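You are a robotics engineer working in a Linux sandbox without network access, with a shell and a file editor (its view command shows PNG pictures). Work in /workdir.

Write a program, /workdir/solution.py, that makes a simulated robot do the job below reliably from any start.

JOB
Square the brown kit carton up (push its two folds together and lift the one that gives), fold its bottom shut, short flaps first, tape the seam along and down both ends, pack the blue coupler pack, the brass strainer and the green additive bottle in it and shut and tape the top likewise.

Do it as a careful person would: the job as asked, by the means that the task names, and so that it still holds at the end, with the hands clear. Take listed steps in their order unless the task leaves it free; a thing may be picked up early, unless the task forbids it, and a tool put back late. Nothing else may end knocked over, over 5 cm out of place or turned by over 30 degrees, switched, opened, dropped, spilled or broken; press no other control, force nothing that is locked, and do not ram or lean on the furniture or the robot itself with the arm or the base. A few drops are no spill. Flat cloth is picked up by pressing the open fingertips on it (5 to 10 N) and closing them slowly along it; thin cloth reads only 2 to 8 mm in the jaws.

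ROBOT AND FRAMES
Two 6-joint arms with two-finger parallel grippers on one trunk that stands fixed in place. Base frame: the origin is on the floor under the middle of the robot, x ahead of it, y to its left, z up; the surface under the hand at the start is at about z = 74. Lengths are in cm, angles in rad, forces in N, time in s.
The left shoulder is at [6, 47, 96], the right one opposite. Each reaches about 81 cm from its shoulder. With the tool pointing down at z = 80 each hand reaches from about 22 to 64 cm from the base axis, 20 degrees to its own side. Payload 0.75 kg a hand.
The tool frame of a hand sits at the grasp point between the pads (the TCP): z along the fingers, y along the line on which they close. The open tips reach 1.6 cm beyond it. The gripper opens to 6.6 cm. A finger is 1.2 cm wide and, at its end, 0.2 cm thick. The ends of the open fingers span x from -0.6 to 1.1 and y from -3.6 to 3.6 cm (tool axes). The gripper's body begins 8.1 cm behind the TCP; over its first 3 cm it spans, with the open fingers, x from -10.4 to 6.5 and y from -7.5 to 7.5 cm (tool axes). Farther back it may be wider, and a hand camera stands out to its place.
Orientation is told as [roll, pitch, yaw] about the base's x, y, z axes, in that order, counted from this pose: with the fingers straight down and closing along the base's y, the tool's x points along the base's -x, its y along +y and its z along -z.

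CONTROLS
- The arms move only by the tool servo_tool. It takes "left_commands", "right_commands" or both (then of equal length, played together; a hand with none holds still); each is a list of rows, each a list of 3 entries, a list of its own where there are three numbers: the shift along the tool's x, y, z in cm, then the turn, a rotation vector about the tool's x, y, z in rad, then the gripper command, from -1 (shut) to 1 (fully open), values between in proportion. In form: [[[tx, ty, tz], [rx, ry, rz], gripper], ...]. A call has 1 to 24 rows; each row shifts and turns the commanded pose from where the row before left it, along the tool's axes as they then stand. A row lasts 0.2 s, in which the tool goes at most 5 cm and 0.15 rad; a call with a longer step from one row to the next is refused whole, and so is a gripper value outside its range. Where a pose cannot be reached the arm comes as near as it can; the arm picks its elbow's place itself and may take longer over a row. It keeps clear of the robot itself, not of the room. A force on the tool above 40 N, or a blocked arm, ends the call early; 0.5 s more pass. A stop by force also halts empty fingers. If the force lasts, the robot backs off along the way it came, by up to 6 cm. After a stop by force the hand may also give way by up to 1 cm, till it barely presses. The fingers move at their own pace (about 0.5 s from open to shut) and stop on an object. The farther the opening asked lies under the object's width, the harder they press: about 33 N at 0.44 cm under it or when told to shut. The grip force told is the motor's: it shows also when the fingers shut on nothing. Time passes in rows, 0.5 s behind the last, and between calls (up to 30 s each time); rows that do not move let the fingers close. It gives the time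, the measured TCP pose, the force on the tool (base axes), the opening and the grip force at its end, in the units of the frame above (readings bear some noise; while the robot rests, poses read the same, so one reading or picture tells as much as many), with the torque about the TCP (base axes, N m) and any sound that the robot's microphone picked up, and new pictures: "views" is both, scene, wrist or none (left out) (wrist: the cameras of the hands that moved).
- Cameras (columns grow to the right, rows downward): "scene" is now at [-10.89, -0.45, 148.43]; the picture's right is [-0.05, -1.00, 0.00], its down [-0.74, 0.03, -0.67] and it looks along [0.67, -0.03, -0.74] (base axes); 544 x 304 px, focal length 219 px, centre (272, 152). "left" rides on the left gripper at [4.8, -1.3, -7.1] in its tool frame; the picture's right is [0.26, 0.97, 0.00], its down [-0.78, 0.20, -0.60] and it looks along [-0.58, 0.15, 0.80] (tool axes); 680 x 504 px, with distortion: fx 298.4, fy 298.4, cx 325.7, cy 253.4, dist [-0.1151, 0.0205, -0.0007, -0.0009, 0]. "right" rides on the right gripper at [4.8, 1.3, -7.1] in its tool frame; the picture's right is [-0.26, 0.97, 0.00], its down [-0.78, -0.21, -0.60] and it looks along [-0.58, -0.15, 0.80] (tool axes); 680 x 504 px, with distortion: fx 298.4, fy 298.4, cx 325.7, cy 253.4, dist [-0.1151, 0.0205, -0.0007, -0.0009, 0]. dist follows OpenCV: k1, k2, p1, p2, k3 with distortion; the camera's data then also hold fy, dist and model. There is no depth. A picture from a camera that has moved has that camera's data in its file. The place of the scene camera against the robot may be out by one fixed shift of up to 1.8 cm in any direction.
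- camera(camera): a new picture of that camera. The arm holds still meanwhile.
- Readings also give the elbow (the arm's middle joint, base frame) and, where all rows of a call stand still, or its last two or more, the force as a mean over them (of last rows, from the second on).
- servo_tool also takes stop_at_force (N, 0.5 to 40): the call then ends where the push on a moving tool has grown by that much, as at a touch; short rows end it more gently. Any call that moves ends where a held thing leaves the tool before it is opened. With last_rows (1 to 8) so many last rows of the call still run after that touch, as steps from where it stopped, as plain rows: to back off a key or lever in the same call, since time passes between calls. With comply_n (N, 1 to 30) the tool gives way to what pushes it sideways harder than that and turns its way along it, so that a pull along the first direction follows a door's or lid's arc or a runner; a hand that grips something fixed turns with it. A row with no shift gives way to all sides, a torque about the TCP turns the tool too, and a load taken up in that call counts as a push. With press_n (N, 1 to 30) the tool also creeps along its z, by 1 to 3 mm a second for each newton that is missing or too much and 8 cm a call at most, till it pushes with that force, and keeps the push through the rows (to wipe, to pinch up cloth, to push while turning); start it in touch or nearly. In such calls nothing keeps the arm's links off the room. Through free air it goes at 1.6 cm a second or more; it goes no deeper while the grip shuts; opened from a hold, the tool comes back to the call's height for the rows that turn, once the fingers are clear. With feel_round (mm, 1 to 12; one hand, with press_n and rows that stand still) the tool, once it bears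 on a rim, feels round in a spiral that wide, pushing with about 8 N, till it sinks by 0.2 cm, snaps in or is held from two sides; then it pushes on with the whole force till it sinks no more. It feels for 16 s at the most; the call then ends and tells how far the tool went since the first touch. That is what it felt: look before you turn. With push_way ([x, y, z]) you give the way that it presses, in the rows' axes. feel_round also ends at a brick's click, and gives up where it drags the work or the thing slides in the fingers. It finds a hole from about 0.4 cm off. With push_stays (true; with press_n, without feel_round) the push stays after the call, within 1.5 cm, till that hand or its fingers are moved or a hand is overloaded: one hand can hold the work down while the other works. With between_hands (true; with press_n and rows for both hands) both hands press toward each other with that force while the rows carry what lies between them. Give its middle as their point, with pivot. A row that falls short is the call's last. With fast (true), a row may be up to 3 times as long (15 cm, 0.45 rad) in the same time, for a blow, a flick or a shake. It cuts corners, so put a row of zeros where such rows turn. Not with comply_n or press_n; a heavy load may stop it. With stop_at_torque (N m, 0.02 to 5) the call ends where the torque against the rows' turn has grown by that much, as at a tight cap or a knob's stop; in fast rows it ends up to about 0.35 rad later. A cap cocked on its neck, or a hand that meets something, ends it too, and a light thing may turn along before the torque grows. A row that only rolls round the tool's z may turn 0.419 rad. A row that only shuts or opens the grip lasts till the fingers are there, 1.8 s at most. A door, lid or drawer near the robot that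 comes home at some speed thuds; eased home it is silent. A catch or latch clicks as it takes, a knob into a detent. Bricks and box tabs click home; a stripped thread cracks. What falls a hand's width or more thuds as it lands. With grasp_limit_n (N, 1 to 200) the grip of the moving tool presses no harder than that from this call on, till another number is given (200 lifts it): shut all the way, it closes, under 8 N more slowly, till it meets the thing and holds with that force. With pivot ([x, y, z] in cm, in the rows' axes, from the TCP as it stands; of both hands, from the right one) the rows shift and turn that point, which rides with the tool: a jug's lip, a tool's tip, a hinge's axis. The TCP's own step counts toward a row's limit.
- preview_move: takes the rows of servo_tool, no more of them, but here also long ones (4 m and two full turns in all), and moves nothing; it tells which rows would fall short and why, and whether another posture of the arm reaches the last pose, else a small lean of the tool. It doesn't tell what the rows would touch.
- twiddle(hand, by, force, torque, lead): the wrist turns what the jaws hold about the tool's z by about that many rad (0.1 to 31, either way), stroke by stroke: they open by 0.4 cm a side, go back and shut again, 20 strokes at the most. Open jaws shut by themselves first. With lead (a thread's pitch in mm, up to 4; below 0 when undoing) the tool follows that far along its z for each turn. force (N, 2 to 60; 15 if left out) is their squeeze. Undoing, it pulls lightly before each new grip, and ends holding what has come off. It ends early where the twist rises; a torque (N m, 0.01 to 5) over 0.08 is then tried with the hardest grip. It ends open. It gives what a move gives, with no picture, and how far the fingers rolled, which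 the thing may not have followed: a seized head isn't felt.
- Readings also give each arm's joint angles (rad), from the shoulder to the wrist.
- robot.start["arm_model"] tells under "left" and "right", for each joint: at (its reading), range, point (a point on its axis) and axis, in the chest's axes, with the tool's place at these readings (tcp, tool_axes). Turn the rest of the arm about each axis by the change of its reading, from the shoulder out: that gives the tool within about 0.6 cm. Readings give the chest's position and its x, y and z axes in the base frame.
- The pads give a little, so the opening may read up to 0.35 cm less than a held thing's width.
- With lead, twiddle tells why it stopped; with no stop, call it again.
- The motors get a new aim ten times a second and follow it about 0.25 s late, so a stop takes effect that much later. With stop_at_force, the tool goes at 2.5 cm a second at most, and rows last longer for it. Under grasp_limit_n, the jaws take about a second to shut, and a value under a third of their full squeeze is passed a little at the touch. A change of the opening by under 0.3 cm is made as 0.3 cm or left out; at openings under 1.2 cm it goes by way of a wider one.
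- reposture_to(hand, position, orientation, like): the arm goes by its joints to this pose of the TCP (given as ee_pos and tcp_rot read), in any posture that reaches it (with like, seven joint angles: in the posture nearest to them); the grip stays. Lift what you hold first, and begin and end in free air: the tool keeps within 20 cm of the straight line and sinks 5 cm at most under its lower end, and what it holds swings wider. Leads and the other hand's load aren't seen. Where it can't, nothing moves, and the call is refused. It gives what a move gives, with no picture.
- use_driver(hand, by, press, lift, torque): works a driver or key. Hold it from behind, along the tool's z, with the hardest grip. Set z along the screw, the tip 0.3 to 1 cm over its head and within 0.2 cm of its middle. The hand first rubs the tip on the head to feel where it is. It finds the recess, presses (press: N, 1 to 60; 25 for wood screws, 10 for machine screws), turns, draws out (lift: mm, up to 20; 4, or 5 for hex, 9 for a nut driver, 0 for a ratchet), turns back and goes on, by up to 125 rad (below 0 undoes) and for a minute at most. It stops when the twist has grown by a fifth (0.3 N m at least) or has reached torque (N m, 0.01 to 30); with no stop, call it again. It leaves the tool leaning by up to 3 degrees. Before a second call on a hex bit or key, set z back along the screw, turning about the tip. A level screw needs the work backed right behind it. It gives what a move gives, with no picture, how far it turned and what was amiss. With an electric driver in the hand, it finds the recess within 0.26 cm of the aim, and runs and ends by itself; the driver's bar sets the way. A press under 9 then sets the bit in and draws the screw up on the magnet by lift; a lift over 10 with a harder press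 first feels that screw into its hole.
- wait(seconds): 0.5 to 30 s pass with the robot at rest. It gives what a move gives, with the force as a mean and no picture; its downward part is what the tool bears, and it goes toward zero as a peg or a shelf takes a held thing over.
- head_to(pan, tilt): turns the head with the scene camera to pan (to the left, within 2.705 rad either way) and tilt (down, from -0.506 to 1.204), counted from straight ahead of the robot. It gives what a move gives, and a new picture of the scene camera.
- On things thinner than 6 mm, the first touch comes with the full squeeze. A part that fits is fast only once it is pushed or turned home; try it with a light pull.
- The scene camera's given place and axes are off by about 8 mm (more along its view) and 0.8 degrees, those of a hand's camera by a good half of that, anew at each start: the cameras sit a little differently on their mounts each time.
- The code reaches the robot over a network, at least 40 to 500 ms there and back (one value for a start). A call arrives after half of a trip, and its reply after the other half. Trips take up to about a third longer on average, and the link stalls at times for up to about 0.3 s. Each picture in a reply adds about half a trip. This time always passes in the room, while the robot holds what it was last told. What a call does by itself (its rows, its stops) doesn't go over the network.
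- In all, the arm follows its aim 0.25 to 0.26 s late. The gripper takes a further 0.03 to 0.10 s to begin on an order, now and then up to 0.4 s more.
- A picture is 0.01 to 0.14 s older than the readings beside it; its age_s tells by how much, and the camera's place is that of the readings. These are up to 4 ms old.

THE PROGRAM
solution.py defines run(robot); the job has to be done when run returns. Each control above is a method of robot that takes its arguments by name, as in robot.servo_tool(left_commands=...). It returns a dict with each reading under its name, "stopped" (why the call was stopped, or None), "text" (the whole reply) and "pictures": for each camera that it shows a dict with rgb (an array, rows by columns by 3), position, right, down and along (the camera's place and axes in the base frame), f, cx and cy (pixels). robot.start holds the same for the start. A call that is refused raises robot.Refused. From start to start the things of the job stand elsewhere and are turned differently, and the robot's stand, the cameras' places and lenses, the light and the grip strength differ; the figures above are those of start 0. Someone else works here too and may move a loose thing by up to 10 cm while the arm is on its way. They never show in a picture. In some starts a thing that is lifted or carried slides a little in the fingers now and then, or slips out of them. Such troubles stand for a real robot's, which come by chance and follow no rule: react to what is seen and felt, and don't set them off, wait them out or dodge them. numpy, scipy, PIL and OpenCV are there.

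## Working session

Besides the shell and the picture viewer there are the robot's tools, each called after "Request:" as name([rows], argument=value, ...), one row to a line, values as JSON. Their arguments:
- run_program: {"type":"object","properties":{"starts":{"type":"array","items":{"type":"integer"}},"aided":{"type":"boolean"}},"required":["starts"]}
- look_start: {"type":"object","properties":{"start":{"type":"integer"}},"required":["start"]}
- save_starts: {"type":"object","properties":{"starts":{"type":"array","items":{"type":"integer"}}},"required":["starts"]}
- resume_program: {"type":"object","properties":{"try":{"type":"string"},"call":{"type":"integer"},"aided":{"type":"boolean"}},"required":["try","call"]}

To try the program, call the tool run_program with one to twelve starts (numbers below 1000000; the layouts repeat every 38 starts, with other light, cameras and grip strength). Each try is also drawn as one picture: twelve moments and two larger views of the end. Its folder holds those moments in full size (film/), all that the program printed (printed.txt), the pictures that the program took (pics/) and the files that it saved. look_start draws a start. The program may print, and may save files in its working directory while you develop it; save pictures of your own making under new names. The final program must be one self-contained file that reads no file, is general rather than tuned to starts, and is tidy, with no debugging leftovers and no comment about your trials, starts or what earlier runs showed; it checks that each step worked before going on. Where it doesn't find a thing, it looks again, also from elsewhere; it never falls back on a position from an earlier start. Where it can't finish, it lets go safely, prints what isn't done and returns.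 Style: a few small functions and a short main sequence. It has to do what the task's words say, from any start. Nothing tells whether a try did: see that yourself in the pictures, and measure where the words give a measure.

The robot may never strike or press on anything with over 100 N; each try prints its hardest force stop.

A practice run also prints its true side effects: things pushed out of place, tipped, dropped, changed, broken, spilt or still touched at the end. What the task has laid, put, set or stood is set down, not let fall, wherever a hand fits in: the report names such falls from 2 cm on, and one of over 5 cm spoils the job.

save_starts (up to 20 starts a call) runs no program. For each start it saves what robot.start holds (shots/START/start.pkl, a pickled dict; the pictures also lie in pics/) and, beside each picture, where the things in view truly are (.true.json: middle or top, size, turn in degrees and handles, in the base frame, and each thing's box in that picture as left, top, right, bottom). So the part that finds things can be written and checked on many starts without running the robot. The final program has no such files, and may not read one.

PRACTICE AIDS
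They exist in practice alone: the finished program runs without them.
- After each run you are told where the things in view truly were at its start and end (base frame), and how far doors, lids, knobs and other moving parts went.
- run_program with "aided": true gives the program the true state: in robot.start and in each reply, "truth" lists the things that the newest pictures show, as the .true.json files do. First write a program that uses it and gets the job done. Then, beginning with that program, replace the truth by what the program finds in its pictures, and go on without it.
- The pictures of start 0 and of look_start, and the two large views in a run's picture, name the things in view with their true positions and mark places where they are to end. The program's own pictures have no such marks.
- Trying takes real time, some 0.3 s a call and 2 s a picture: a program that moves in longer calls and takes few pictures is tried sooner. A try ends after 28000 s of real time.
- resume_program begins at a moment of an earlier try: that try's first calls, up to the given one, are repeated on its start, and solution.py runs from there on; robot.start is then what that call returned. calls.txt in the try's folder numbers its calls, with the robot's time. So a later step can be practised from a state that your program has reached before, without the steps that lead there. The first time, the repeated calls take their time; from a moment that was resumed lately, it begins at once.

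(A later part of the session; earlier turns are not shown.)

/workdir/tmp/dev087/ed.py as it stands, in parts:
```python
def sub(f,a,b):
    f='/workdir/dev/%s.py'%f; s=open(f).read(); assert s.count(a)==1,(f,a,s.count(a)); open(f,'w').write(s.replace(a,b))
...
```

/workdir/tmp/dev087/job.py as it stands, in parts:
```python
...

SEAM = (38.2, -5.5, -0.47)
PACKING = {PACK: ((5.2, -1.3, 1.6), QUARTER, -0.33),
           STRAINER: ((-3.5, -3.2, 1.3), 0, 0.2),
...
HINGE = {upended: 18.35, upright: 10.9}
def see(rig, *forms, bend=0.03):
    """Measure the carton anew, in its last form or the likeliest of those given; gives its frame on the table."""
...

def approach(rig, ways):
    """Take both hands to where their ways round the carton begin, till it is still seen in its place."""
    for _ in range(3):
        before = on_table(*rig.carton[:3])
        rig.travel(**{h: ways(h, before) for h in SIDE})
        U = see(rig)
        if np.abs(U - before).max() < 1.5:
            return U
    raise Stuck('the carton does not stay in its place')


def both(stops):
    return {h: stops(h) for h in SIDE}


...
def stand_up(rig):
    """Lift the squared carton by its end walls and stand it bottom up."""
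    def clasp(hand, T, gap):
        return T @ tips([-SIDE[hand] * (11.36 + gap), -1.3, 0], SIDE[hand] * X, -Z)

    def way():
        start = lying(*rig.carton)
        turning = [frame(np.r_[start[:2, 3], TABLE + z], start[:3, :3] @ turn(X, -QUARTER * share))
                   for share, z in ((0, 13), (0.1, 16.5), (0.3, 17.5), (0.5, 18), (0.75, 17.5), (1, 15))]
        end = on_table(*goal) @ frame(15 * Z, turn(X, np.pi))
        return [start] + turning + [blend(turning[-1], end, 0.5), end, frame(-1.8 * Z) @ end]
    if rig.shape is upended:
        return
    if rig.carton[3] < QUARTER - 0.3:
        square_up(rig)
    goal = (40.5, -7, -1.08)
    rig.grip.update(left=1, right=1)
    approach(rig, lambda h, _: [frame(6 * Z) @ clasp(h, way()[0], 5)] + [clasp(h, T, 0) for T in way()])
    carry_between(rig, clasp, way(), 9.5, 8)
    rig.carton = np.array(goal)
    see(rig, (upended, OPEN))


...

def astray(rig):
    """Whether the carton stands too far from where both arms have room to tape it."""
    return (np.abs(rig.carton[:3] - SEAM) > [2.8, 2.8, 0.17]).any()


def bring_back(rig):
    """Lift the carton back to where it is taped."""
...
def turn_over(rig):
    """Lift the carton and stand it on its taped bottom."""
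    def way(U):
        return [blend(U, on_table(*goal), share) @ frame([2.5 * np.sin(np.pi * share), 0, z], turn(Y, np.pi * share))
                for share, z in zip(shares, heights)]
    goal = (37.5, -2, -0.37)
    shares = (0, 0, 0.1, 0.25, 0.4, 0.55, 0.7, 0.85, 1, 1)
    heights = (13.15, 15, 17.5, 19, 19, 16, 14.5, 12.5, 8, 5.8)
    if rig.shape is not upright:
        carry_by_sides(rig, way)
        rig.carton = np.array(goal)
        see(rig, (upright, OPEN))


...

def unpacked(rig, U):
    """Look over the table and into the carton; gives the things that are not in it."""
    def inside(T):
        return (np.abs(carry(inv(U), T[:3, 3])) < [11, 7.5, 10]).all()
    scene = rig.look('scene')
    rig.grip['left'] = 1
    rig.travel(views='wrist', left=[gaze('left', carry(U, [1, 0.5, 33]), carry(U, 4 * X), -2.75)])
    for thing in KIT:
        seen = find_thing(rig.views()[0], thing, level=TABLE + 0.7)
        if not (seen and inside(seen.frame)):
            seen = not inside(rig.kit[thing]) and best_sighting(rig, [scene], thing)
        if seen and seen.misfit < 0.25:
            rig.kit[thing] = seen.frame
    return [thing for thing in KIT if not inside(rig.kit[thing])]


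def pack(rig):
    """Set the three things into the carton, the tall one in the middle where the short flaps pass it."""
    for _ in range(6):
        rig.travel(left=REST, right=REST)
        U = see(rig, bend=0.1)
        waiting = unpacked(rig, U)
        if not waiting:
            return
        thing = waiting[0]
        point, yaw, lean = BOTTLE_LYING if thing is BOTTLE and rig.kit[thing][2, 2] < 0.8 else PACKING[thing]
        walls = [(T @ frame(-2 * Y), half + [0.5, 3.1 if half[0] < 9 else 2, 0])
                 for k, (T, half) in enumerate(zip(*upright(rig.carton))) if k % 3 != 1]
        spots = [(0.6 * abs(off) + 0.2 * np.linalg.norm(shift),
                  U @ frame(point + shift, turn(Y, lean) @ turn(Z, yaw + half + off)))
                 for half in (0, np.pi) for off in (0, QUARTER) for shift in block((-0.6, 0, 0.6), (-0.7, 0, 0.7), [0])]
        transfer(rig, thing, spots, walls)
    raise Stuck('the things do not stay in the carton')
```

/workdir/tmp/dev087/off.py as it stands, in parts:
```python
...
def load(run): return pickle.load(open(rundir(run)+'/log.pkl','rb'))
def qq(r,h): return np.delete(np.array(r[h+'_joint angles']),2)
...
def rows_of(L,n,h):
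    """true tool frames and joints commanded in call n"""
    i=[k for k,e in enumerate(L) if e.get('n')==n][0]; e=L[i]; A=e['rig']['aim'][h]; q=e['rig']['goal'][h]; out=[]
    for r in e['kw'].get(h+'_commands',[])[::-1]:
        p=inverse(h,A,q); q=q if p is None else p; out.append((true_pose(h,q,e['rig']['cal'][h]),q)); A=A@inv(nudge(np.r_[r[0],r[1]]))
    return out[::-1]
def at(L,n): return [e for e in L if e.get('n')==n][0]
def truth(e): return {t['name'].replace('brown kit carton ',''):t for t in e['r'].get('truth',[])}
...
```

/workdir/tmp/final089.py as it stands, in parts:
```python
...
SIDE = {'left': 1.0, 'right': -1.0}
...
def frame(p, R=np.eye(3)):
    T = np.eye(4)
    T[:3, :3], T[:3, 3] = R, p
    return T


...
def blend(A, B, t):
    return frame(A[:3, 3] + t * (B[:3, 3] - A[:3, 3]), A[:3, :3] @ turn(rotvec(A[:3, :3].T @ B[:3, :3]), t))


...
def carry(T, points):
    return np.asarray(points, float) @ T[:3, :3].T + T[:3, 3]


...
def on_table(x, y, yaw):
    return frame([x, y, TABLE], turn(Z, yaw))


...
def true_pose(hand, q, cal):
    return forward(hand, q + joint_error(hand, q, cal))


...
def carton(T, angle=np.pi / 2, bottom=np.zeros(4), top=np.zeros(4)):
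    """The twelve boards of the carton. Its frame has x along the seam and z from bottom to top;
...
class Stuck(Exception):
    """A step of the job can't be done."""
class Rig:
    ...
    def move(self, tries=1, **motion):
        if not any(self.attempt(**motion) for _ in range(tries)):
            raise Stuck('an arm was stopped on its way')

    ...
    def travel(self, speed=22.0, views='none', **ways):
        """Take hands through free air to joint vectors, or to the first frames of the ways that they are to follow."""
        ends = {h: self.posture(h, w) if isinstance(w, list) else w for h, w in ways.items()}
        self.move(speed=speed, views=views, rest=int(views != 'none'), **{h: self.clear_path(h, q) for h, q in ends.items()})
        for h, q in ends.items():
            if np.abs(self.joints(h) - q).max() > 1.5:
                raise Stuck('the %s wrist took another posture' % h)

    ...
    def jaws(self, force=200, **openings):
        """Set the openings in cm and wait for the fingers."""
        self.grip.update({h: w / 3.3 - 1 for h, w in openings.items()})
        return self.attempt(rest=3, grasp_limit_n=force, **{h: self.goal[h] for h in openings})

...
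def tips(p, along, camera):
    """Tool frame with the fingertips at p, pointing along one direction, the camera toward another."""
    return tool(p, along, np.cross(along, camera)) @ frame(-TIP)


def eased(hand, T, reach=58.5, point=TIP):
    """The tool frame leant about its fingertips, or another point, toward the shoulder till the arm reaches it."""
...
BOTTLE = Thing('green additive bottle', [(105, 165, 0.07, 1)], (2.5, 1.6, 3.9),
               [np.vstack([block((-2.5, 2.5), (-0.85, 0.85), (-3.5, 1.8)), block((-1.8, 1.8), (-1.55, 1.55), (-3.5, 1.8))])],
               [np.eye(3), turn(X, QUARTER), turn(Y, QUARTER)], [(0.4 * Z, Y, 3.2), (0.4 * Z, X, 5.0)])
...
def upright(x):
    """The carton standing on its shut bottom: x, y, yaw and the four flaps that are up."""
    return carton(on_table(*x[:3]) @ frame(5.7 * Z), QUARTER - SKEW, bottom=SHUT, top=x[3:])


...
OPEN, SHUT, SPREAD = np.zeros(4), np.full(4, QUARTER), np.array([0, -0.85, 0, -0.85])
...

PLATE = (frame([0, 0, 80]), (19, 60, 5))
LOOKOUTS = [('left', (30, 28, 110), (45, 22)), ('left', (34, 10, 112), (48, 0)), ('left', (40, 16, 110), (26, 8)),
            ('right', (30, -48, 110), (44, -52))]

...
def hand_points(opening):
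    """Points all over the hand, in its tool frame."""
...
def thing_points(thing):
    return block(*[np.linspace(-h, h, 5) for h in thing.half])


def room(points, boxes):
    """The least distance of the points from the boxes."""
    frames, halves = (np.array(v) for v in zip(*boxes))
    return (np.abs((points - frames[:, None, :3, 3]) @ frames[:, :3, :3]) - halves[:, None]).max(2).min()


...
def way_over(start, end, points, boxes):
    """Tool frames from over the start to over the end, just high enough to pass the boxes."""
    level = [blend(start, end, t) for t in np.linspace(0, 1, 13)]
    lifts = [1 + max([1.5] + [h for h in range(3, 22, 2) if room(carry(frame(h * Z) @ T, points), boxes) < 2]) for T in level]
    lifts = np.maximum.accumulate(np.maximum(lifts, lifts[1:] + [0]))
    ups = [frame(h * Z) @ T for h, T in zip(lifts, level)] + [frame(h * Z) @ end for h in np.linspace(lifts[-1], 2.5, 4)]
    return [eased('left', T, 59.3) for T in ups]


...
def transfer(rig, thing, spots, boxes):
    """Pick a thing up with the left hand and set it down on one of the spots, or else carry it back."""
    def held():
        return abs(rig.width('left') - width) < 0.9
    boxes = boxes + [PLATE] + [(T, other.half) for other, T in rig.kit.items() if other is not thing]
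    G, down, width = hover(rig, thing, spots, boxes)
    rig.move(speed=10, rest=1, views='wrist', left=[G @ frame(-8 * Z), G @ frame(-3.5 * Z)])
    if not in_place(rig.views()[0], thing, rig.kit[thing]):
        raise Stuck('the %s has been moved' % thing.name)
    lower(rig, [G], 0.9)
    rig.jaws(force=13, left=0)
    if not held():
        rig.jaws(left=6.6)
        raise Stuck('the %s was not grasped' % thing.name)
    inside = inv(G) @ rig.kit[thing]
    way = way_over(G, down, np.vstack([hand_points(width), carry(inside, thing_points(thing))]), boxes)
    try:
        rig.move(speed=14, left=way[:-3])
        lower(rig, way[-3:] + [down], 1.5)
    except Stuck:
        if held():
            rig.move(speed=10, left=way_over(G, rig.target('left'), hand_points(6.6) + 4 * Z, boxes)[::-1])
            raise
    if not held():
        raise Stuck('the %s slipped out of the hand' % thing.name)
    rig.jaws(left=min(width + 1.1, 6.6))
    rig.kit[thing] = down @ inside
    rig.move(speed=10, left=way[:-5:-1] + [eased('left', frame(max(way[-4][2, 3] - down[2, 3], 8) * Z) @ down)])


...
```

View /workdir/tmp/c.png

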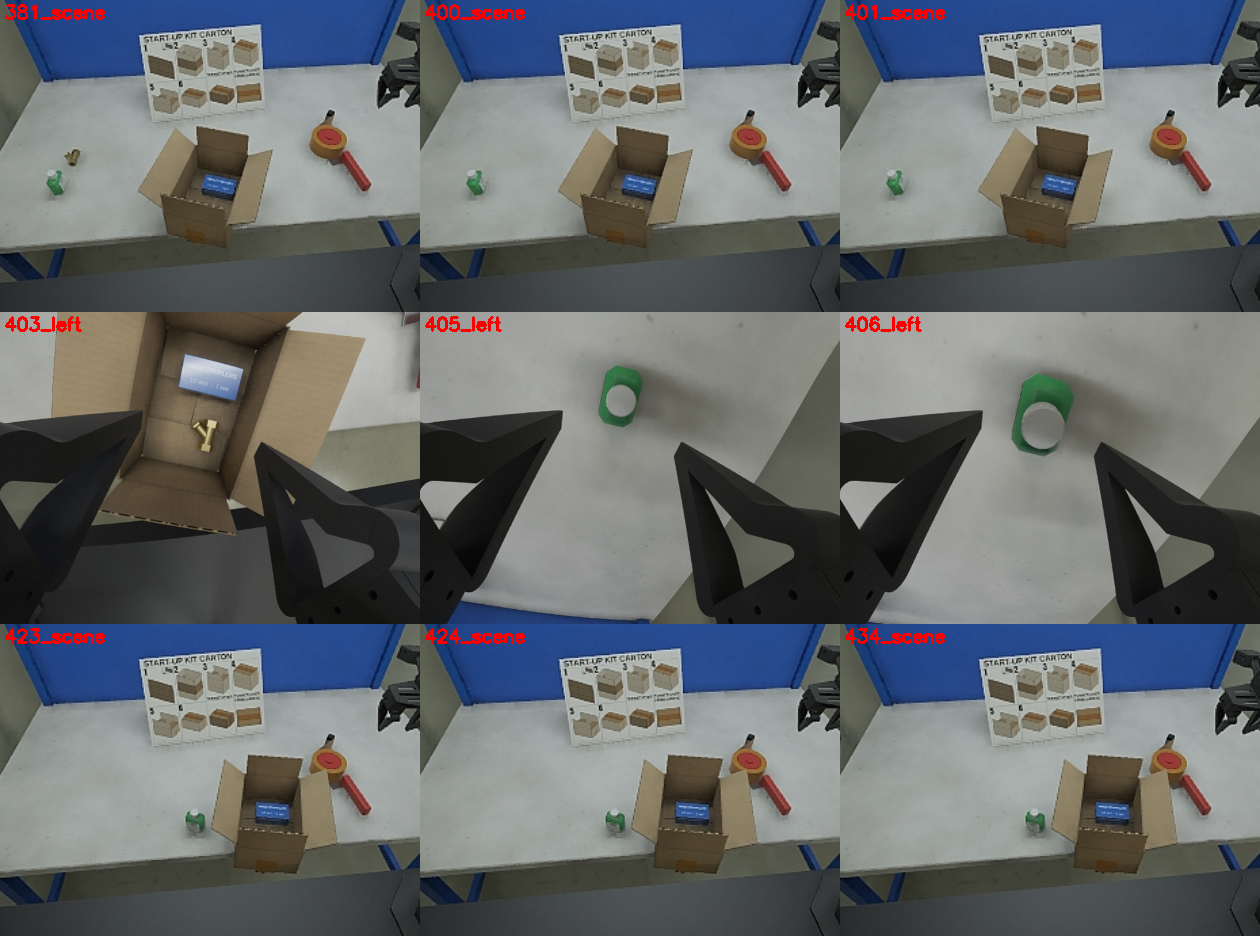

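```bash
cd /workdir && cat dev/recal.py; cat dev/dry.py; cat dev/off.py; sed -n 355,366p runs/089_start270/calls.txt
```

```text
# recal.py RUN CALL STEP SHAPE x y yaw angles.. : fake log.pkl for a plain run (needs save_starts); resume with FIX='rig.anchor(*SIDE)' NODRY=1
exec(open('/workdir/dev/off.py').read())
from PIL import Image
d=rundir(sys.argv[1]); S=pickle.load(open('shots/%s/start.pkl'%sys.argv[1].split('.')[1],'rb'))
def pic(f):
    p=json.load(open(f[:-4]+'.json')); p['rgb']=np.array(Image.open(f).convert('RGB')); return p
views=[]
for h in SIDE:
    M=View(h,S['pictures'][h],qq(S,h)).mount
    for f in sorted(glob.glob(d+'/pics/*_%s.png'%h))[1:6]:
        p=pic(f); views.append(View(h,p,postures(h,View('scene',p,None).pose@inv(M))[0]))
sc=sorted(glob.glob(d+'/pics/*_scene.png'))
views.append(View('scene',pic(sc[2]),None))
class R: start=S
rig=Rig(R); rig.cal=adjust(views,find_flat(views[-1])); print(rig.cal)
rig.home=find_thing(View('scene',pic(sc[3]),None).correct(rig.cal),GUN).frame; print(place_of(rig.home))
rig.step=int(sys.argv[3]); rig.shape=None if sys.argv[4]=='None' else sys.argv[4]; rig.carton=np.array(sys.argv[5:],float)
pickle.dump([dict(n=int(sys.argv[2]),rig={k:v for k,v in vars(rig).items() if k not in('robot','reply')},r={})],open(d+'/log.pkl','wb'))
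# usage: dry.py RUN CALL : runs solution.py on a kinematic fake robot from that moment (vision stubbed)
exec(open('/workdir/dev/off.py').read())
import copy
L=load(sys.argv[1]); n=int(sys.argv[2]); e=[e for e in L if e.get('n',0)==n][0]
pics=dict(load('53.19')[0]['r']['pictures'])
for f in L:
    if f.get('n',0)<=n: pics.update(f['r'].get('pictures',{}))
class Fake:
    class Refused(Exception): pass
    def __init__(s):
        s.start=s.r=dict(e['r'],heard='rip snap'); s.q={h:qq(s.r,h) for h in SIDE}; s.aim=copy.deepcopy(e['rig']['aim']); s.cal=e['rig']['cal']; s.n=n; s.w=dict(left=0,right=2.17)
    def out(s,names):
        for h in SIDE:
            T=forward(h,s.q[h]); s.r[h+'_joint angles']=list(np.insert(s.q[h],2,0)); s.r[h+'_ee_pos']=list(T[:3,3]); s.r[h+'_tcp_rot']=list(Rotation.from_matrix(T[:3,:3]@DOWN).as_euler('xyz'))
        s.n+=1
        return dict(s.r,stopped=None,pictures={k:pics[k] for k in names if k in pics})
    def servo_tool(s,views='none',**k):
        for h in SIDE:
            w=set()
            for r in k.get(h+'_commands',[]):
                s.aim[h]=s.aim[h]@nudge(np.r_[r[0],r[1]]); q=inverse(h,s.aim[h],s.q[h])
                if q is None: w.add('far'); continue
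                s.q[h]=q+SAG*own_weight(h,q); s.r[h+'_grip_width']=(r[2]+1)*3.3 or s.w[h]
                P=carry(true_pose(h,s.q[h],s.cal[h]),HULL[1:10])
                if P[:,2].min()<74.5: w.add('table')
                if ((P[:,0]<20)&(P[:,2]<85)).any(): w.add('plate')
                if ((q<LOW+.02)|(q>HIGH-.02)).any(): w.add('limit%s'%np.flatnonzero((q<LOW+.02)|(q>HIGH-.02)))
            if w: print('  WARN',s.n+1,h,w)
        return s.out({'none':[],'wrist':[h for h in SIDE if h+'_commands' in k],'scene':['scene'],'both':['scene']+[h for h in SIDE if h+'_commands' in k]}[views])
    def camera(s,camera): return s.out([camera])
    def head_to(s,**k): return s.out(['scene'])
    def wait(s,**k): return s.out([])
    def reposture_to(s,hand,like,**k): s.q[hand]=np.delete(like,2); s.aim[hand]=forward(hand,s.q[hand]); return s.out([])
os.chdir('/workdir/tmp'); g={}; exec(compile(open('/workdir/solution.py').read(),'solution.py','exec'),g); fake=Fake()
R=g['Rig']; box={}
def init(s,r,_i=R.__init__): _i(s,r); box['rig']=s
R.__init__=init; R.lag=lambda s,h:np.zeros(3)
os.environ['DRYRUN']='1'; g['band']=lambda *a:np.zeros(1)
g['locate']=lambda v,shape,guess,*a,**k: (1,np.array(guess,float))
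g['find_thing']=lambda v,t,*a,**k: g['Sighting'](0.1,box['rig'].home if t is g['GUN'] else box['rig'].kit.get(t),0,0)
g['measure_grip']=lambda *a:0
def hov(*a,_h=g['hover']):
    p=_h(*a); fake.w['left']=p[2]; return p
g['hover']=hov
if os.path.exists('/workdir/dev/drystubs.py'): exec(open('/workdir/dev/drystubs.py').read())
g['run'](fake); print('dry done')
# offline helpers
import os; os.environ["OPENBLAS_NUM_THREADS"]="1"
import pickle,json,sys,time,glob
for _f in open('/workdir/dev/BASE').read().split(): exec(open(f'/workdir/dev/{_f}.py').read())
np.set_printoptions(suppress=True,linewidth=200,precision=2)
def rundir(run):
    n,_,s=str(run).partition('.'); return sorted(glob.glob(f'/workdir/runs/{int(n):03d}_start{s or "*"}'))[0]
def load(run): return pickle.load(open(rundir(run)+'/log.pkl','rb'))
def qq(r,h): return np.delete(np.array(r[h+'_joint angles']),2)
def allviews(L,only=None):
    out=[]; last=None
    cal=[e['rig']['cal'] for e in L if e.get('rig')][-1]
    for i,e in enumerate(L):
        r=e['r']
        if 'left_joint angles' in r: last=r
        if only is not None and e.get('n',i) not in only: continue
        for n,p in r.get('pictures',{}).items():
            v=View(n,p,qq(last,n) if n in SIDE else None).correct(cal); v.i=i; v.n=e.get('n',i); v.truth={t['name'].replace('brown kit carton ',''):t for t in r.get('truth',[])}; v.reply=last; v.rig=e.get('rig'); out.append(v)
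    return out
def dots(im,P,col,r=1):
    for p in P:
        if np.isfinite(p).all() and abs(p).max()<3000: cv2.circle(im,(int(round(p[0]*16)),int(round(p[1]*16))),r*16,col,-1,cv2.LINE_AA,4)
def wire(im,v,frames,halves,col=(0,255,255)):
    for T,h in zip(frames,halves):
        for a,s,t in itertools.product(range(3),(-1,1),(-1,1)):
            p=np.roll([0,s,t],a)*h+np.linspace(-h[a],h[a],8)[:,None]*np.eye(3)[a]
            w=carry(T,p)
            if ((w-v.pose[:3,3])@v.pose[:3,2]>2).all(): cv2.polylines(im,[(v.pixels(w)*16).astype(np.int32)],False,col,1,cv2.LINE_AA,4)
def sheet(ims,cols,sc=1,out='/workdir/tmp/a.png'):
    H=max(i.shape[0] for i in ims);W=max(i.shape[1] for i in ims)
    ims=[np.pad(i,((0,H-i.shape[0]),(0,W-i.shape[1]),(0,0))) for i in ims]
    while len(ims)%cols: ims.append(ims[0]*0)
    cv2.imwrite(out,cv2.resize(np.vstack([np.hstack(ims[i:i+cols]) for i in range(0,len(ims),cols)]),None,fx=sc,fy=sc,interpolation=cv2.INTER_AREA))
def bgr(v): return v.rgb[:,:,::-1].copy()
grav=own_weight
def rows_of(L,n,h):
    """true tool frames and joints commanded in call n"""
    i=[k for k,e in enumerate(L) if e.get('n')==n][0]; e=L[i]; A=e['rig']['aim'][h]; q=e['rig']['goal'][h]; out=[]
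    for r in e['kw'].get(h+'_commands',[])[::-1]:
        p=inverse(h,A,q); q=q if p is None else p; out.append((true_pose(h,q,e['rig']['cal'][h]),q)); A=A@inv(nudge(np.r_[r[0],r[1]]))
    return out[::-1]
def at(L,n): return [e for e in L if e.get('n')==n][0]
def truth(e): return {t['name'].replace('brown kit carton ',''):t for t in e['r'].get('truth',[])}
def crop(v,p,w,size=420):
    u=v.pixels(p); im=cv2.resize(cv2.getRectSubPix(bgr(v),(w,w),tuple(u)),(size,size),interpolation=cv2.INTER_CUBIC); cv2.putText(im,'%s%s'%(v.n,v.name[0]),(3,18),0,.6,(0,255,255),2); return im
def gun_truth(g,G0):
    """true gun frame from its truth entry, starting from a guess"""
    from scipy.optimize import least_squares
    c=np.array(g['centre'],float); h=np.array(g['handles'][0])-c
    def res(w):
        R=turn(w,1)@G0[:3,:3]; lev=np.hypot(*R[:2,0])
        return np.r_[R@[-9.35,-1.65,0]-h,10*lev*wrap(np.arctan2(R[1,0],R[0,0])-np.radians(g['yaw'])),10*(np.arccos(np.clip(R[2,2],-1,1))-np.radians(g['tilt'])),.05*w]
    r=least_squares(res,np.zeros(3)+1e-3); return frame(c+[.5,0,0],turn(r.x,1)@G0[:3,:3])
355 734.6 s servo_tool
356 736.2 s servo_tool
357 737.8 s servo_tool
358 738.9 s servo_tool
359 740.5 s servo_tool
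360 742.1 s servo_tool
361 744.9 s servo_tool
362 749.1 s servo_tool
363 749.4 s camera
364 750.0 s camera
365 755.6 s servo_tool
366 758.0 s servo_tool
```

Request:
save_starts(starts=[270,274])

```text
shots/270: start.pkl, pics/000_scene.true.json, pics/000_right.true.json, pics/000_left.true.json
shots/274: start.pkl, pics/000_scene.true.json, pics/000_right.true.json, pics/000_left.true.json
```

```bash
cd /workdir && python dev/recal.py 89.270 362 7 upright 37.5 -2 -0.37 0 -0.85 0 -0.85 && LAST=7 HALT=1 NODRY=1 FIX='rig.anchor(*SIDE); rig.kit={t:on_table(46,41,0)@frame(3*Z) for t in KIT}' ./mk -r 89.270 362 main
```

```text
{'scene': array([-0.34, -0.26,  1.05,  0.  , -0.01, -0.01]), 'left': array([-0.08,  0.39, -0.15, -0.  ,  0.01, -0.01,  0.01,  0.  ,  0.  , -0.05,  0.04,  0.  ,  0.  ]), 'right': array([-0.15,  0.01,  0.68, -0.  , -0.  ,  0.  , -0.02, -0.02,  0.01,  0.1 , -0.01,  0.01,  0.  ])}
[ 51.57 -42.7    0.12]
resume runs/089_start270 362
```

Request:
resume_program(try="089_start270", call=362, aided=true)

```text
start 270: the program ran to its end; ended at 804 s after 27 calls; force stops 0; side effects: none; picture: runs/091_start270/film.png
truly, at the start (base frame, cm): brown kit carton middle [43.5, -0.7, 74.2], turned -81.0 degrees; blue coupler pack middle [39.6, 25.5, 75.7], turned -65.0 degrees; brown kit carton inside top [38.6, -1.5, 81.8], turned -81.0 degrees; brass strainer middle [52.9, 34.2, 75.2], turned 45.0 degrees; green additive bottle middle [52.1, 19.0, 77.9], turned 180.0 degrees; brown kit carton left bottom flap middle [34.0, 1.4, 74.8], turned to 0.0 degrees (shut 90.0, open 0.0); brown kit carton front bottom flap middle [34.2, -2.2, 74.2], turned to 0.0 degrees (shut 90.0, open 0.0); brown kit carton back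 bottom flap middle [36.5, -17.0, 75.1], turned to 0.0 degrees (shut 90.0, open 0.0); brown kit carton left wall middle [42.9, 2.8, 74.8], turned to 2.0 degrees (shut 90.0, open 0.0); brown kit carton back wall middle [45.8, -15.5, 75.1], turned to 178.0 degrees (shut 90.0, open 0.0); brown kit carton left top flap middle [51.8, 4.2, 74.8], turned to 0.0 degrees (shut 90.0, open 0.0); brown kit carton front top flap middle [52.7, 0.8, 74.2], turned to 0.0 degrees (shut 90.0, open 0.0); brown kit carton back top flap middle [55.1, -14.0, 75.1], turned to 0.0 degrees (shut 90.0, open 0.0)
truly, at the end (base frame, cm): brown kit carton middle [33.4, -25.8, 79.7], turned 167.0 degrees; blue coupler pack middle [39.0, -20.4, 76.4], turned -101.0 degrees; brown kit carton inside top [35.1, -18.3, 74.8], turned 167.0 degrees; green additive bottle middle [37.7, 1.1, 77.9], turned 69.0 degrees; brown kit carton front top flap middle [32.7, -28.8, 87.6], turned to -53.0 degrees (shut 90.0, open 0.0); brown kit carton left top flap middle [45.7, -20.8, 88.7], turned to -0.0 degrees (shut 90.0, open 0.0); red tape gun middle [52.0, -43.2, 76.9], turned 7.0 degrees; brown kit carton left wall middle [45.7, -20.8, 79.7], turned to 87.5 degrees (shut 90.0, open 0.0); brown kit carton right top flap middle [23.9, -15.7, 88.7], turned to 0.0 degrees (shut 90.0, open 0.0); brown kit carton front bottom flap middle [34.3, -22.1, 74.2], turned to 90.3 degrees (shut 90.0, open 0.0); brown kit carton left bottom flap middle [42.0, -20.1, 74.6], turned to 90.0 degrees (shut 90.0, open 0.0); brown kit carton back top flap middle [36.9, -8.0, 87.9], turned to -47.5 degrees (shut 90.0, open 0.0); brown kit carton right wall middle [23.9, -15.7, 79.7], turned to 87.5 degrees (shut 90.0, open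 0.0); brown kit carton back wall middle [36.3, -10.7, 79.7], turned to 92.5 degrees (shut 90.0, open 0.0); brown kit carton back bottom flap middle [35.4, -14.4, 74.2], turned to 90.3 degrees (shut 90.0, open 0.0)
truly, parts that move: brown kit carton left bottom flap turns from 90 (shut) to 0 (open) degrees: 0 at the start, 0 to 159.5 on the way, 90 at the end; brown kit carton front bottom flap turns from 90 (shut) to 0 (open) degrees: 0 at the start, 0 to 90.4 on the way, 90.3 at the end; brown kit carton back bottom flap turns from 90 (shut) to 0 (open) degrees: 0 at the start, 0 to 90.5 on the way, 90.3 at the end; brown kit carton left wall turns from 90 (shut) to 0 (open) degrees: 2 at the start, 2 to 135 on the way, 87.5 at the end; brown kit carton back wall turns from 90 (shut) to 0 (open) degrees: 178 at the start, 45 to 178 on the way, 92.5 at the end; brown kit carton left top flap turns from 90 (shut) to 0 (open) degrees: 0 at the start, 0 to 0 on the way, -0 at the end; brown kit carton front top flap turns from 90 (shut) to 0 (open) degrees: 0 at the start, -103.5 to 2.5 on the way, -53 at the end; brown kit carton back top flap turns from 90 (shut) to 0 (open) degrees: 0 at the start, -93.4 to 2.1 on the way, -47.5 at the end
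[7@365] Trouble: the left hand cannot reach [ 32.5 -17.   98.8].
  at 389 ['pack:1316', 'g:1649', 'unpacked:1301', 'travel:472', 'posture:486']
```

```bash
cd /workdir && cat > tmp/w1.py <<'E'
exec(open('/workdir/dev/off.py').read())
L=load(sys.argv[1])
for e in L[1:]:
    if not int(sys.argv[2])<=e['n']<=int(sys.argv[3]): continue
    r=e['r']; st=e['rig']; t=truth(e)
    if 'left_joint angles' not in r: print(e['n'],e['name']); continue
    T=true_pose('left',qq(r,'left'),st['cal']['left']); W=true_pose('left',st['goal']['left'],st['cal']['left'])
    g=lambda k:(t[k]['centre'],t[k].get('yaw'),t[k].get('tilt')) if k in t else ''
    print(e['n'],len(e['kw'].get('left_commands',[])),'tcp',T[:3,3].round(1),'z',T[:3,2],'lag',(T-W)[:3,3].round(1),'w',r['left_grip_width'],'F',np.round(r['left_wrist_force']),'box',g('inside top'),'bottle',g('green additive bottle'),r.get('heard',''))
E
python tmp/w1.py 91.270 365 389
```

```text
365 0 tcp [ 38.3  44.6 106. ] z [ 0.2   0.02 -0.98] lag [-0.   0.   0.1] w 6.26 F [-2. -0. -1.] box  bottle ([46.8, 40.6, 77.9], 180.0, 0) 
366 1 tcp [ 38.2  44.5 106. ] z [ 0.2   0.02 -0.98] lag [-0.1  0.   0.1] w 6.56 F [-1.  0. -2.] box  bottle ([46.8, 40.6, 77.9], 180.0, 0) 
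367 camera
368 camera
369 24 tcp [ 42.5  10.3 102.7] z [ 0.26 -0.03 -0.97] lag [-0.  -0.   0.1] w 6.56 F [-4.  4. -2.] box  bottle ([46.8, 40.6, 77.9], 180.0, 0) 
370 9 tcp [35.3 -1.6 99.1] z [ 0.28 -0.08 -0.96] lag [-0.1  0.1  0.3] w 6.56 F [-1.  3.  0.] box  bottle ([46.8, 40.6, 77.9], 180.0, 0) 
371 24 tcp [49.6 29.8 89.5] z [-0.05  0.06 -1.  ] lag [-0.1  0.  -0.2] w 6.56 F [ 5. -2. -1.] box  bottle ([46.8, 40.6, 77.9], 180.0, 0) 
372 10 tcp [47.8 41.  87. ] z [-0.16  0.   -0.99] lag [-0.1  0.  -0.1] w 6.56 F [ 6. -0. -1.] box  bottle ([46.8, 40.6, 77.9], 180.0, 0) 
373 4 tcp [46.8 41.2 82.7] z [-0.16 -0.   -0.99] lag [-0.1 -0.   0.1] w 6.56 F [0. 1. 2.] box  bottle ([46.8, 40.6, 77.9], 180.0, 0) 
374 2 tcp [47.  41.2 82.5] z [-0.16 -0.   -0.99] lag [ 0.1 -0.  -0. ] w 6.56 F [-4.  1.  1.] box  bottle ([46.8, 40.6, 77.9], 180.0, 0) 
375 6 tcp [46.3 41.2 79.2] z [-0.15 -0.   -0.99] lag [-0.1  0.   0.1] w 6.56 F [ 1. -0.  2.] box  bottle ([46.8, 40.6, 77.9], 180.0, 0) 
376 4 tcp [46.2 41.1 79. ] z [-0.16 -0.   -0.99] lag [-0.2 -0.1 -0.1] w 3.12 F [1. 2. 5.] box  bottle ([46.8, 40.6, 77.9], 180.0, 0) 
377 22 tcp [37.2  1.8 97.9] z [ 0.11  0.08 -0.99] lag [0.1 0.  0.2] w 3.16 F [-4.  4. -0.] box  bottle ([38.1, 1.2, 94.7], 68.0, 12) 
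378 5 tcp [37.3  1.5 92.8] z [ 0.07  0.13 -0.99] lag [ 0.2 -0.1  0.3] w 3.16 F [-2.  2. -0.] box  bottle ([38.1, 1.2, 89.6], 68.0, 8) 
379 5 tcp [37.   1.9 86.9] z [ 0.05  0.15 -0.99] lag [-0.1  0.3 -0.4] w 3.16 F [-4.  7. -1.] box  bottle ([37.9, 1.6, 83.7], 69.0, 7) 
380 5 tcp [37.3  1.8 82.3] z [ 0.06  0.15 -0.99] lag [0.1 0.2 0.1] w 3.16 F [0. 1. 1.] box  bottle ([38.2, 1.5, 79.2], 68.0, 8) 
381 2 tcp [37.3  1.8 82.3] z [ 0.06  0.15 -0.99] lag [0.2 0.2 0.1] w 3.16 F [-3.  9.  2.] box  bottle ([38.2, 1.5, 79.1], 68.0, 8) 
382 2 tcp [37.3  1.6 82.3] z [ 0.06  0.15 -0.99] lag [ 0.2 -0.   0.1] w 3.16 F [-3.  8.  1.] box  bottle ([38.1, 1.3, 79.1], 69.0, 8) 
383 2 tcp [36.7  1.5 81.8] z [ 0.06  0.15 -0.99] lag [-0.4 -0.2 -0.4] w 3.16 F [ 2. -3. -2.] box  bottle ([37.5, 1.2, 78.7], 68.0, 7) 
384 5 tcp [37.1  1.2 81.1] z [ 0.08  0.13 -0.99] lag [ 0.  -0.5  1.4] w 3.12 F [-2.  2. 10.] box  bottle ([37.9, 0.9, 78.0], 67.0, 3) 
385 4 tcp [37.   1.3 80.3] z [ 0.07  0.14 -0.99] lag [-0.1 -0.3  0.6] w 4.32 F [-1.  3.  3.] box  bottle ([38.1, 0.8, 77.9], 68.0, 0) 
386 10 tcp [37.   1.6 97.6] z [ 0.13  0.05 -0.99] lag [ 0.  -0.3 -0.1] w 4.32 F [ 5. -7.  2.] box  bottle ([37.7, 1.1, 77.9], 69.0, 0) 
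387 18 tcp [ 38.4  44.4 105.8] z [ 0.2   0.03 -0.98] lag [ 0.2 -0.1 -0.1] w 4.32 F [ 3. -1.  2.] box  bottle ([37.7, 1.1, 77.9], 69.0, 0) 
388 camera
389 camera
```

```bash
cd /workdir && cat > tmp/w2.py <<'E'
exec(open('/workdir/dev/off.py').read())
L=load('91.270'); e=at(L,377); st=e['rig']; B=list(zip(*upright(st['carton']))); G=true_pose('left',at(L,376)['rig']['goal']['left'],st['cal']['left'])
P=carry(inv(G)@st['kit']['green additive bottle'],thing_points(BOTTLE))
for T,q in rows_of(L,377,'left'):
    print(T[:3,3].round(1),'hand %.1f'%room(carry(T,hand_points(3.2)),B),'bottle %.1f'%room(carry(T,P),B),'slid2 %.1f'%room(carry(T,P+2.1*Z),B))
E
python tmp/w2.py
```

```text
[46.9 40.8 82.9] hand 17.2 bottle 22.0 slid2 23.5
[46.3 38.7 83.1] hand 15.5 bottle 20.5 slid2 22.0
[45.8 36.5 83.3] hand 13.9 bottle 19.1 slid2 20.6
[45.4 34.3 82.7] hand 11.7 bottle 18.2 slid2 19.7
[44.7 32.1 82.3] hand 9.5 bottle 16.9 slid2 18.5
[44.2 29.9 82.3] hand 7.8 bottle 15.3 slid2 16.8
[43.7 27.8 82.4] hand 6.1 bottle 13.6 slid2 15.2
[43.5 25.8 85.3] hand 6.7 bottle 10.1 slid2 11.7
[43.1 24.1 87.8] hand 6.3 bottle 8.0 slid2 8.6
[42.7 23.1 90.4] hand 6.8 bottle 7.2 slid2 7.4
[42.4 22.2 92.9] hand 7.5 bottle 6.0 slid2 6.2
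[42.  21.2 95.4] hand 8.5 bottle 5.4 slid2 5.5
[41.5 19.6 96.6] hand 8.1 bottle 5.0 slid2 4.5
[41.1 17.9 98.2] hand 8.0 bottle 4.7 slid2 3.5
[40.6 15.8 98.3] hand 6.6 bottle 3.2 slid2 1.9
[40.  13.6 98.3] hand 5.2 bottle 2.0 slid2 0.5
[39.5 11.5 98.4] hand 4.5 bottle 2.0 slid2 0.5
[39.   9.4 98.5] hand 5.0 bottle 2.0 slid2 0.6
[38.5  7.3 98.6] hand 6.6 bottle 2.8 slid2 1.0
[38.   5.2 98.7] hand 7.0 bottle 4.3 slid2 2.6
[37.6  3.3 98.7] hand 7.1 bottle 5.9 slid2 4.2
[37.1  1.4 98.8] hand 7.2 bottle 7.2 slid2 5.5
```

View /workdir/tmp/a.png

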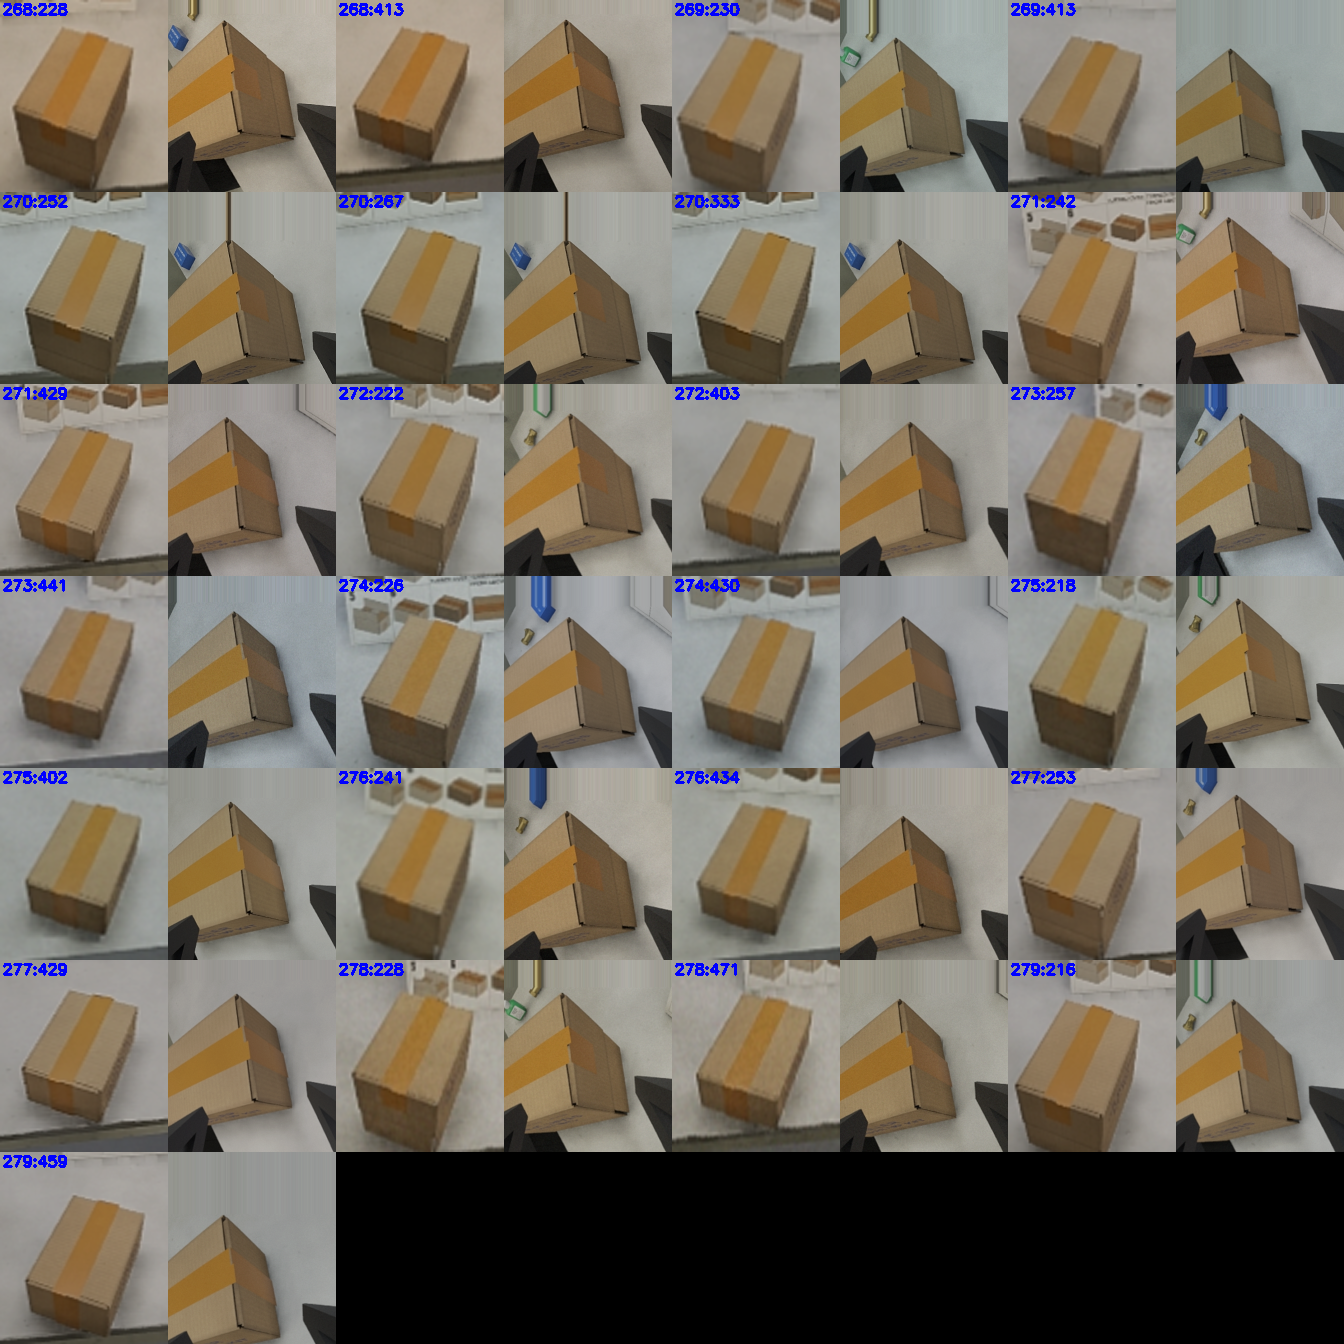

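View /workdir/tmp/b.png

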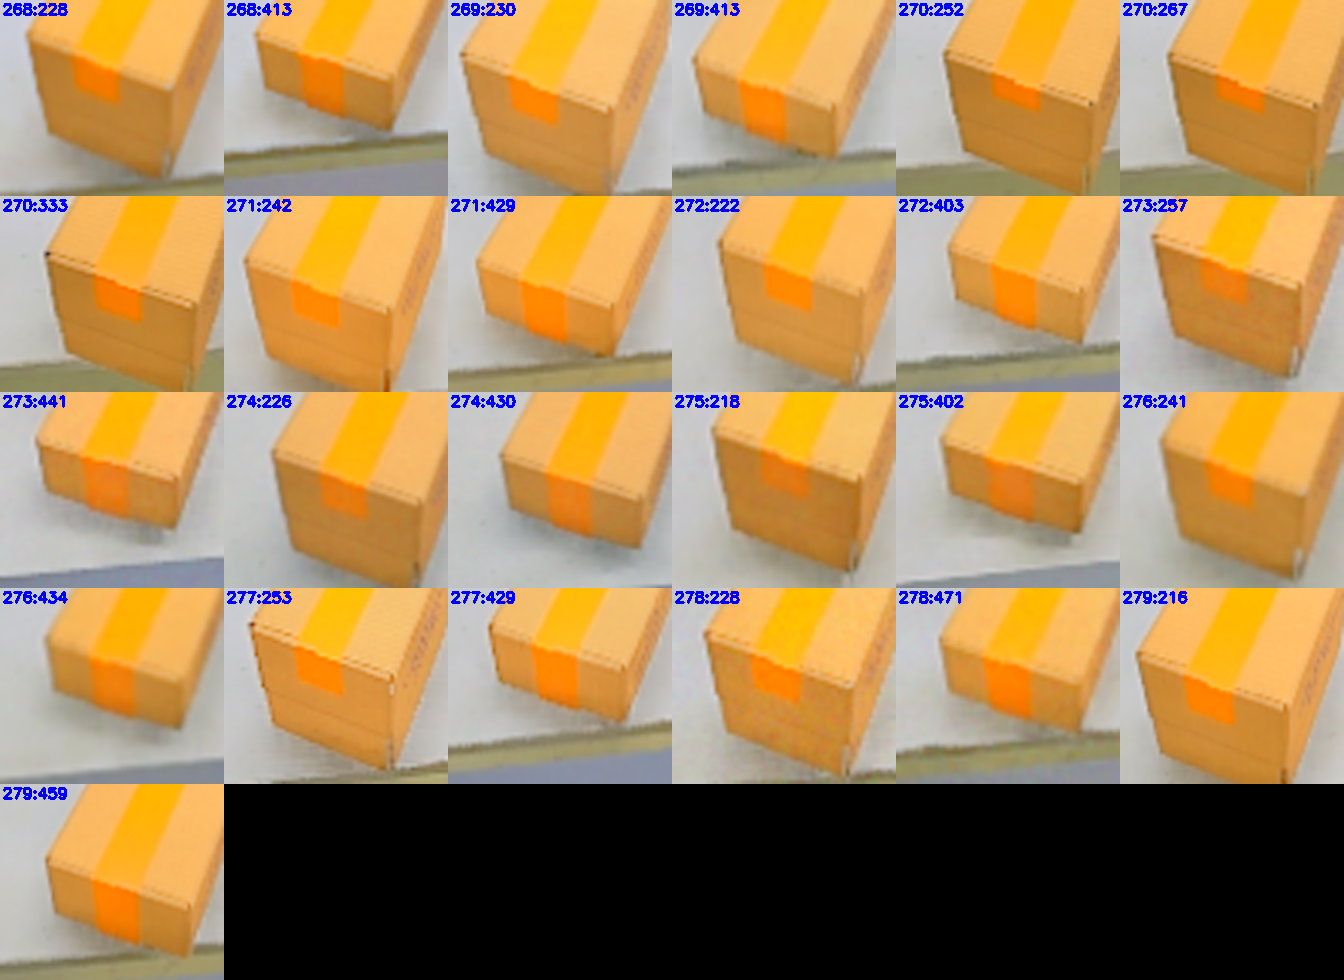

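```bash
cd /workdir && cp -r dev tmp/dev089 && cat dev/ed.py && cat > tmp/e.py <<'E'
exec(open('/workdir/dev/ed.py').read())
sub('pick','''PLATE = (frame([0, 0, 80]), (19, 60, 5))
''','''PLATE = (frame([0, 0, 80]), (19, 60, 5))
HEADROOM = 4.5
''')
sub('pick','''    """Tool frames from over the start to over the end, just high enough to pass the boxes."""''',
'''    """Tool frames from over the start to over the end: low, but over the boxes with room for a load that slides."""''')
sub('pick','''    lifts = [1 + max([1.5] + [h for h in range(3, 22, 2) if room(carry(frame(h * Z) @ T, points), boxes) < 2]) for T in level]
''','''    lifts = [max([2.5] + [h + HEADROOM for h in range(1, 22, 2) if room(carry(frame(h * Z) @ T, points), boxes) < 2])
             for T in level]
''')
sub('pick','''        rig.move(speed=14, left=way[:-3])
''','''        rig.move(speed=14, left=way[:-3])
        if rig.shape and not stays(rig):
            raise Stuck('the carton has been moved')
''')
sub('job','''def approach(rig, ways):
    """Take both hands to where their ways round the carton begin, till it is still seen in its place."""
    for _ in range(3):
        before = on_table(*rig.carton[:3])
        rig.travel(**{h: ways(h, before) for h in SIDE})
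        U = see(rig)
        if np.abs(U - before).max() < 1.5:
            return U
''','''def stays(rig):
    """See whether the carton is still where it was."""
    before = on_table(*rig.carton[:3])
    return np.abs(see(rig) - before).max() < 1.5


def astray(rig, place=SEAM):
    """Whether the carton stands too far from a place for the arms to work on it."""
    return (np.abs(rig.carton[:3] - place) > [2.8, 2.8, 0.17]).any()


def approach(rig, ways):
    """Take both hands to where their ways round the carton begin, till it is still seen in its place."""
    for _ in range(3):
        rig.travel(**{h: ways(h, on_table(*rig.carton[:3])) for h in SIDE})
        if stays(rig):
            return on_table(*rig.carton[:3])
''')
sub('job','''def astray(rig):
    """Whether the carton stands too far from where both arms have room to tape it."""
    return (np.abs(rig.carton[:3] - SEAM) > [2.8, 2.8, 0.17]).any()


''','')
sub('job','''SEAM = (38.2, -5.5, -0.47)
''','''SEAM, FILL = (38.2, -5.5, -0.47), (37.5, -2, -0.37)
''')
sub('job','''blend(U, on_table(*goal), share) @ frame([2.5''','''blend(U, on_table(*FILL), share) @ frame([2.5''')
sub('job','''    goal = (37.5, -2, -0.37)
''','')
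sub('job','''        rig.carton = np.array(goal)
        see(rig, (upright, OPEN))''','''        rig.carton = np.array(FILL)
        see(rig, (upright, OPEN))''')
sub('job','''def unpacked(rig, U):''','''def slide_back(rig):
    """Take the open carton by its short flaps and slide it back to where it is filled."""
    def pinch(hand, U, z):
        s = -SIDE[hand]
        return eased(hand, U @ tips([s * 11.18, 0, HINGE[upright] + z], -Z, -s * Y))
    rig.grip.update(left=1, right=1)
    goal = on_table(*FILL)
    U = approach(rig, lambda h, U: [pinch(h, U, 14), pinch(h, U, 4.5), pinch(h, goal, 4.5)])
    rig.move(speed=7, rest=1, **both(lambda h: [pinch(h, U, z) for z in (9, 4.5)]))
    rig.jaws(force=13, left=0, right=0)
    rig.move(speed=6, rest=1, **both(lambda h: [pinch(h, blend(U, goal, share), 4.5) for share in (0.25, 0.5, 0.75, 1)]))
    rig.jaws(left=6.6, right=6.6)
    rig.move(speed=10, **both(lambda h: [pinch(h, goal, z) for z in (9, 14)]))
    rig.carton[:3] = FILL


def unpacked(rig, U):''')
sub('job','''        U = see(rig, bend=0.1)
        waiting = unpacked(rig, U)
''','''        U = see(rig, bend=0.1)
        if astray(rig, FILL):
            slide_back(rig)
            continue
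        waiting = unpacked(rig, U)
''')
E
python tmp/e.py; grep -n "def pack" -A22 dev/job.py
```

```text
def sub(f,a,b):
    f='/workdir/dev/%s.py'%f; s=open(f).read(); assert s.count(a)==1,(f,a,s.count(a)); open(f,'w').write(s.replace(a,b))
def fn(f,name,new):
    """replace a top-level function or a method"""
    import re
    f='/workdir/dev/%s.py'%f; s=open(f).read()
    m=re.search(r'^( *)def %s\(.*\n(?:\1 +.*\n|\n(?=\1 +))*'%name,s,re.M); assert m,name
    open(f,'w').write(s[:m.start()]+new.strip('\n')+'\n'+s[m.end():] if new else s[:m.start()]+s[m.end():].lstrip('\n'))
353:def pack(rig):
354-    """Set the three things into the carton, the tall one in the middle where the short flaps pass it."""
355-    for _ in range(6):
356-        rig.travel(left=REST, right=REST)
357-        U = see(rig, bend=0.1)
358-        if astray(rig, FILL):
359-            slide_back(rig)
360-            continue
361-        waiting = unpacked(rig, U)
362-        if not waiting:
363-            return
364-        thing = waiting[0]
365-        point, yaw, lean = BOTTLE_LYING if thing is BOTTLE and rig.kit[thing][2, 2] < 0.8 else PACKING[thing]
366-        walls = [(T @ frame(-2 * Y), half + [0.5, 3.1 if half[0] < 9 else 2, 0])
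367-                 for k, (T, half) in enumerate(zip(*upright(rig.carton))) if k % 3 != 1]
368-        spots = [(0.6 * abs(off) + 0.2 * np.linalg.norm(shift),
369-                  U @ frame(point + shift, turn(Y, lean) @ turn(Z, yaw + half + off)))
370-                 for half in (0, np.pi) for off in (0, QUARTER) for shift in block((-0.6, 0, 0.6), (-0.7, 0, 0.7), [0])]
371-        transfer(rig, thing, spots, walls)
372-    raise Stuck('the things do not stay in the carton')
```

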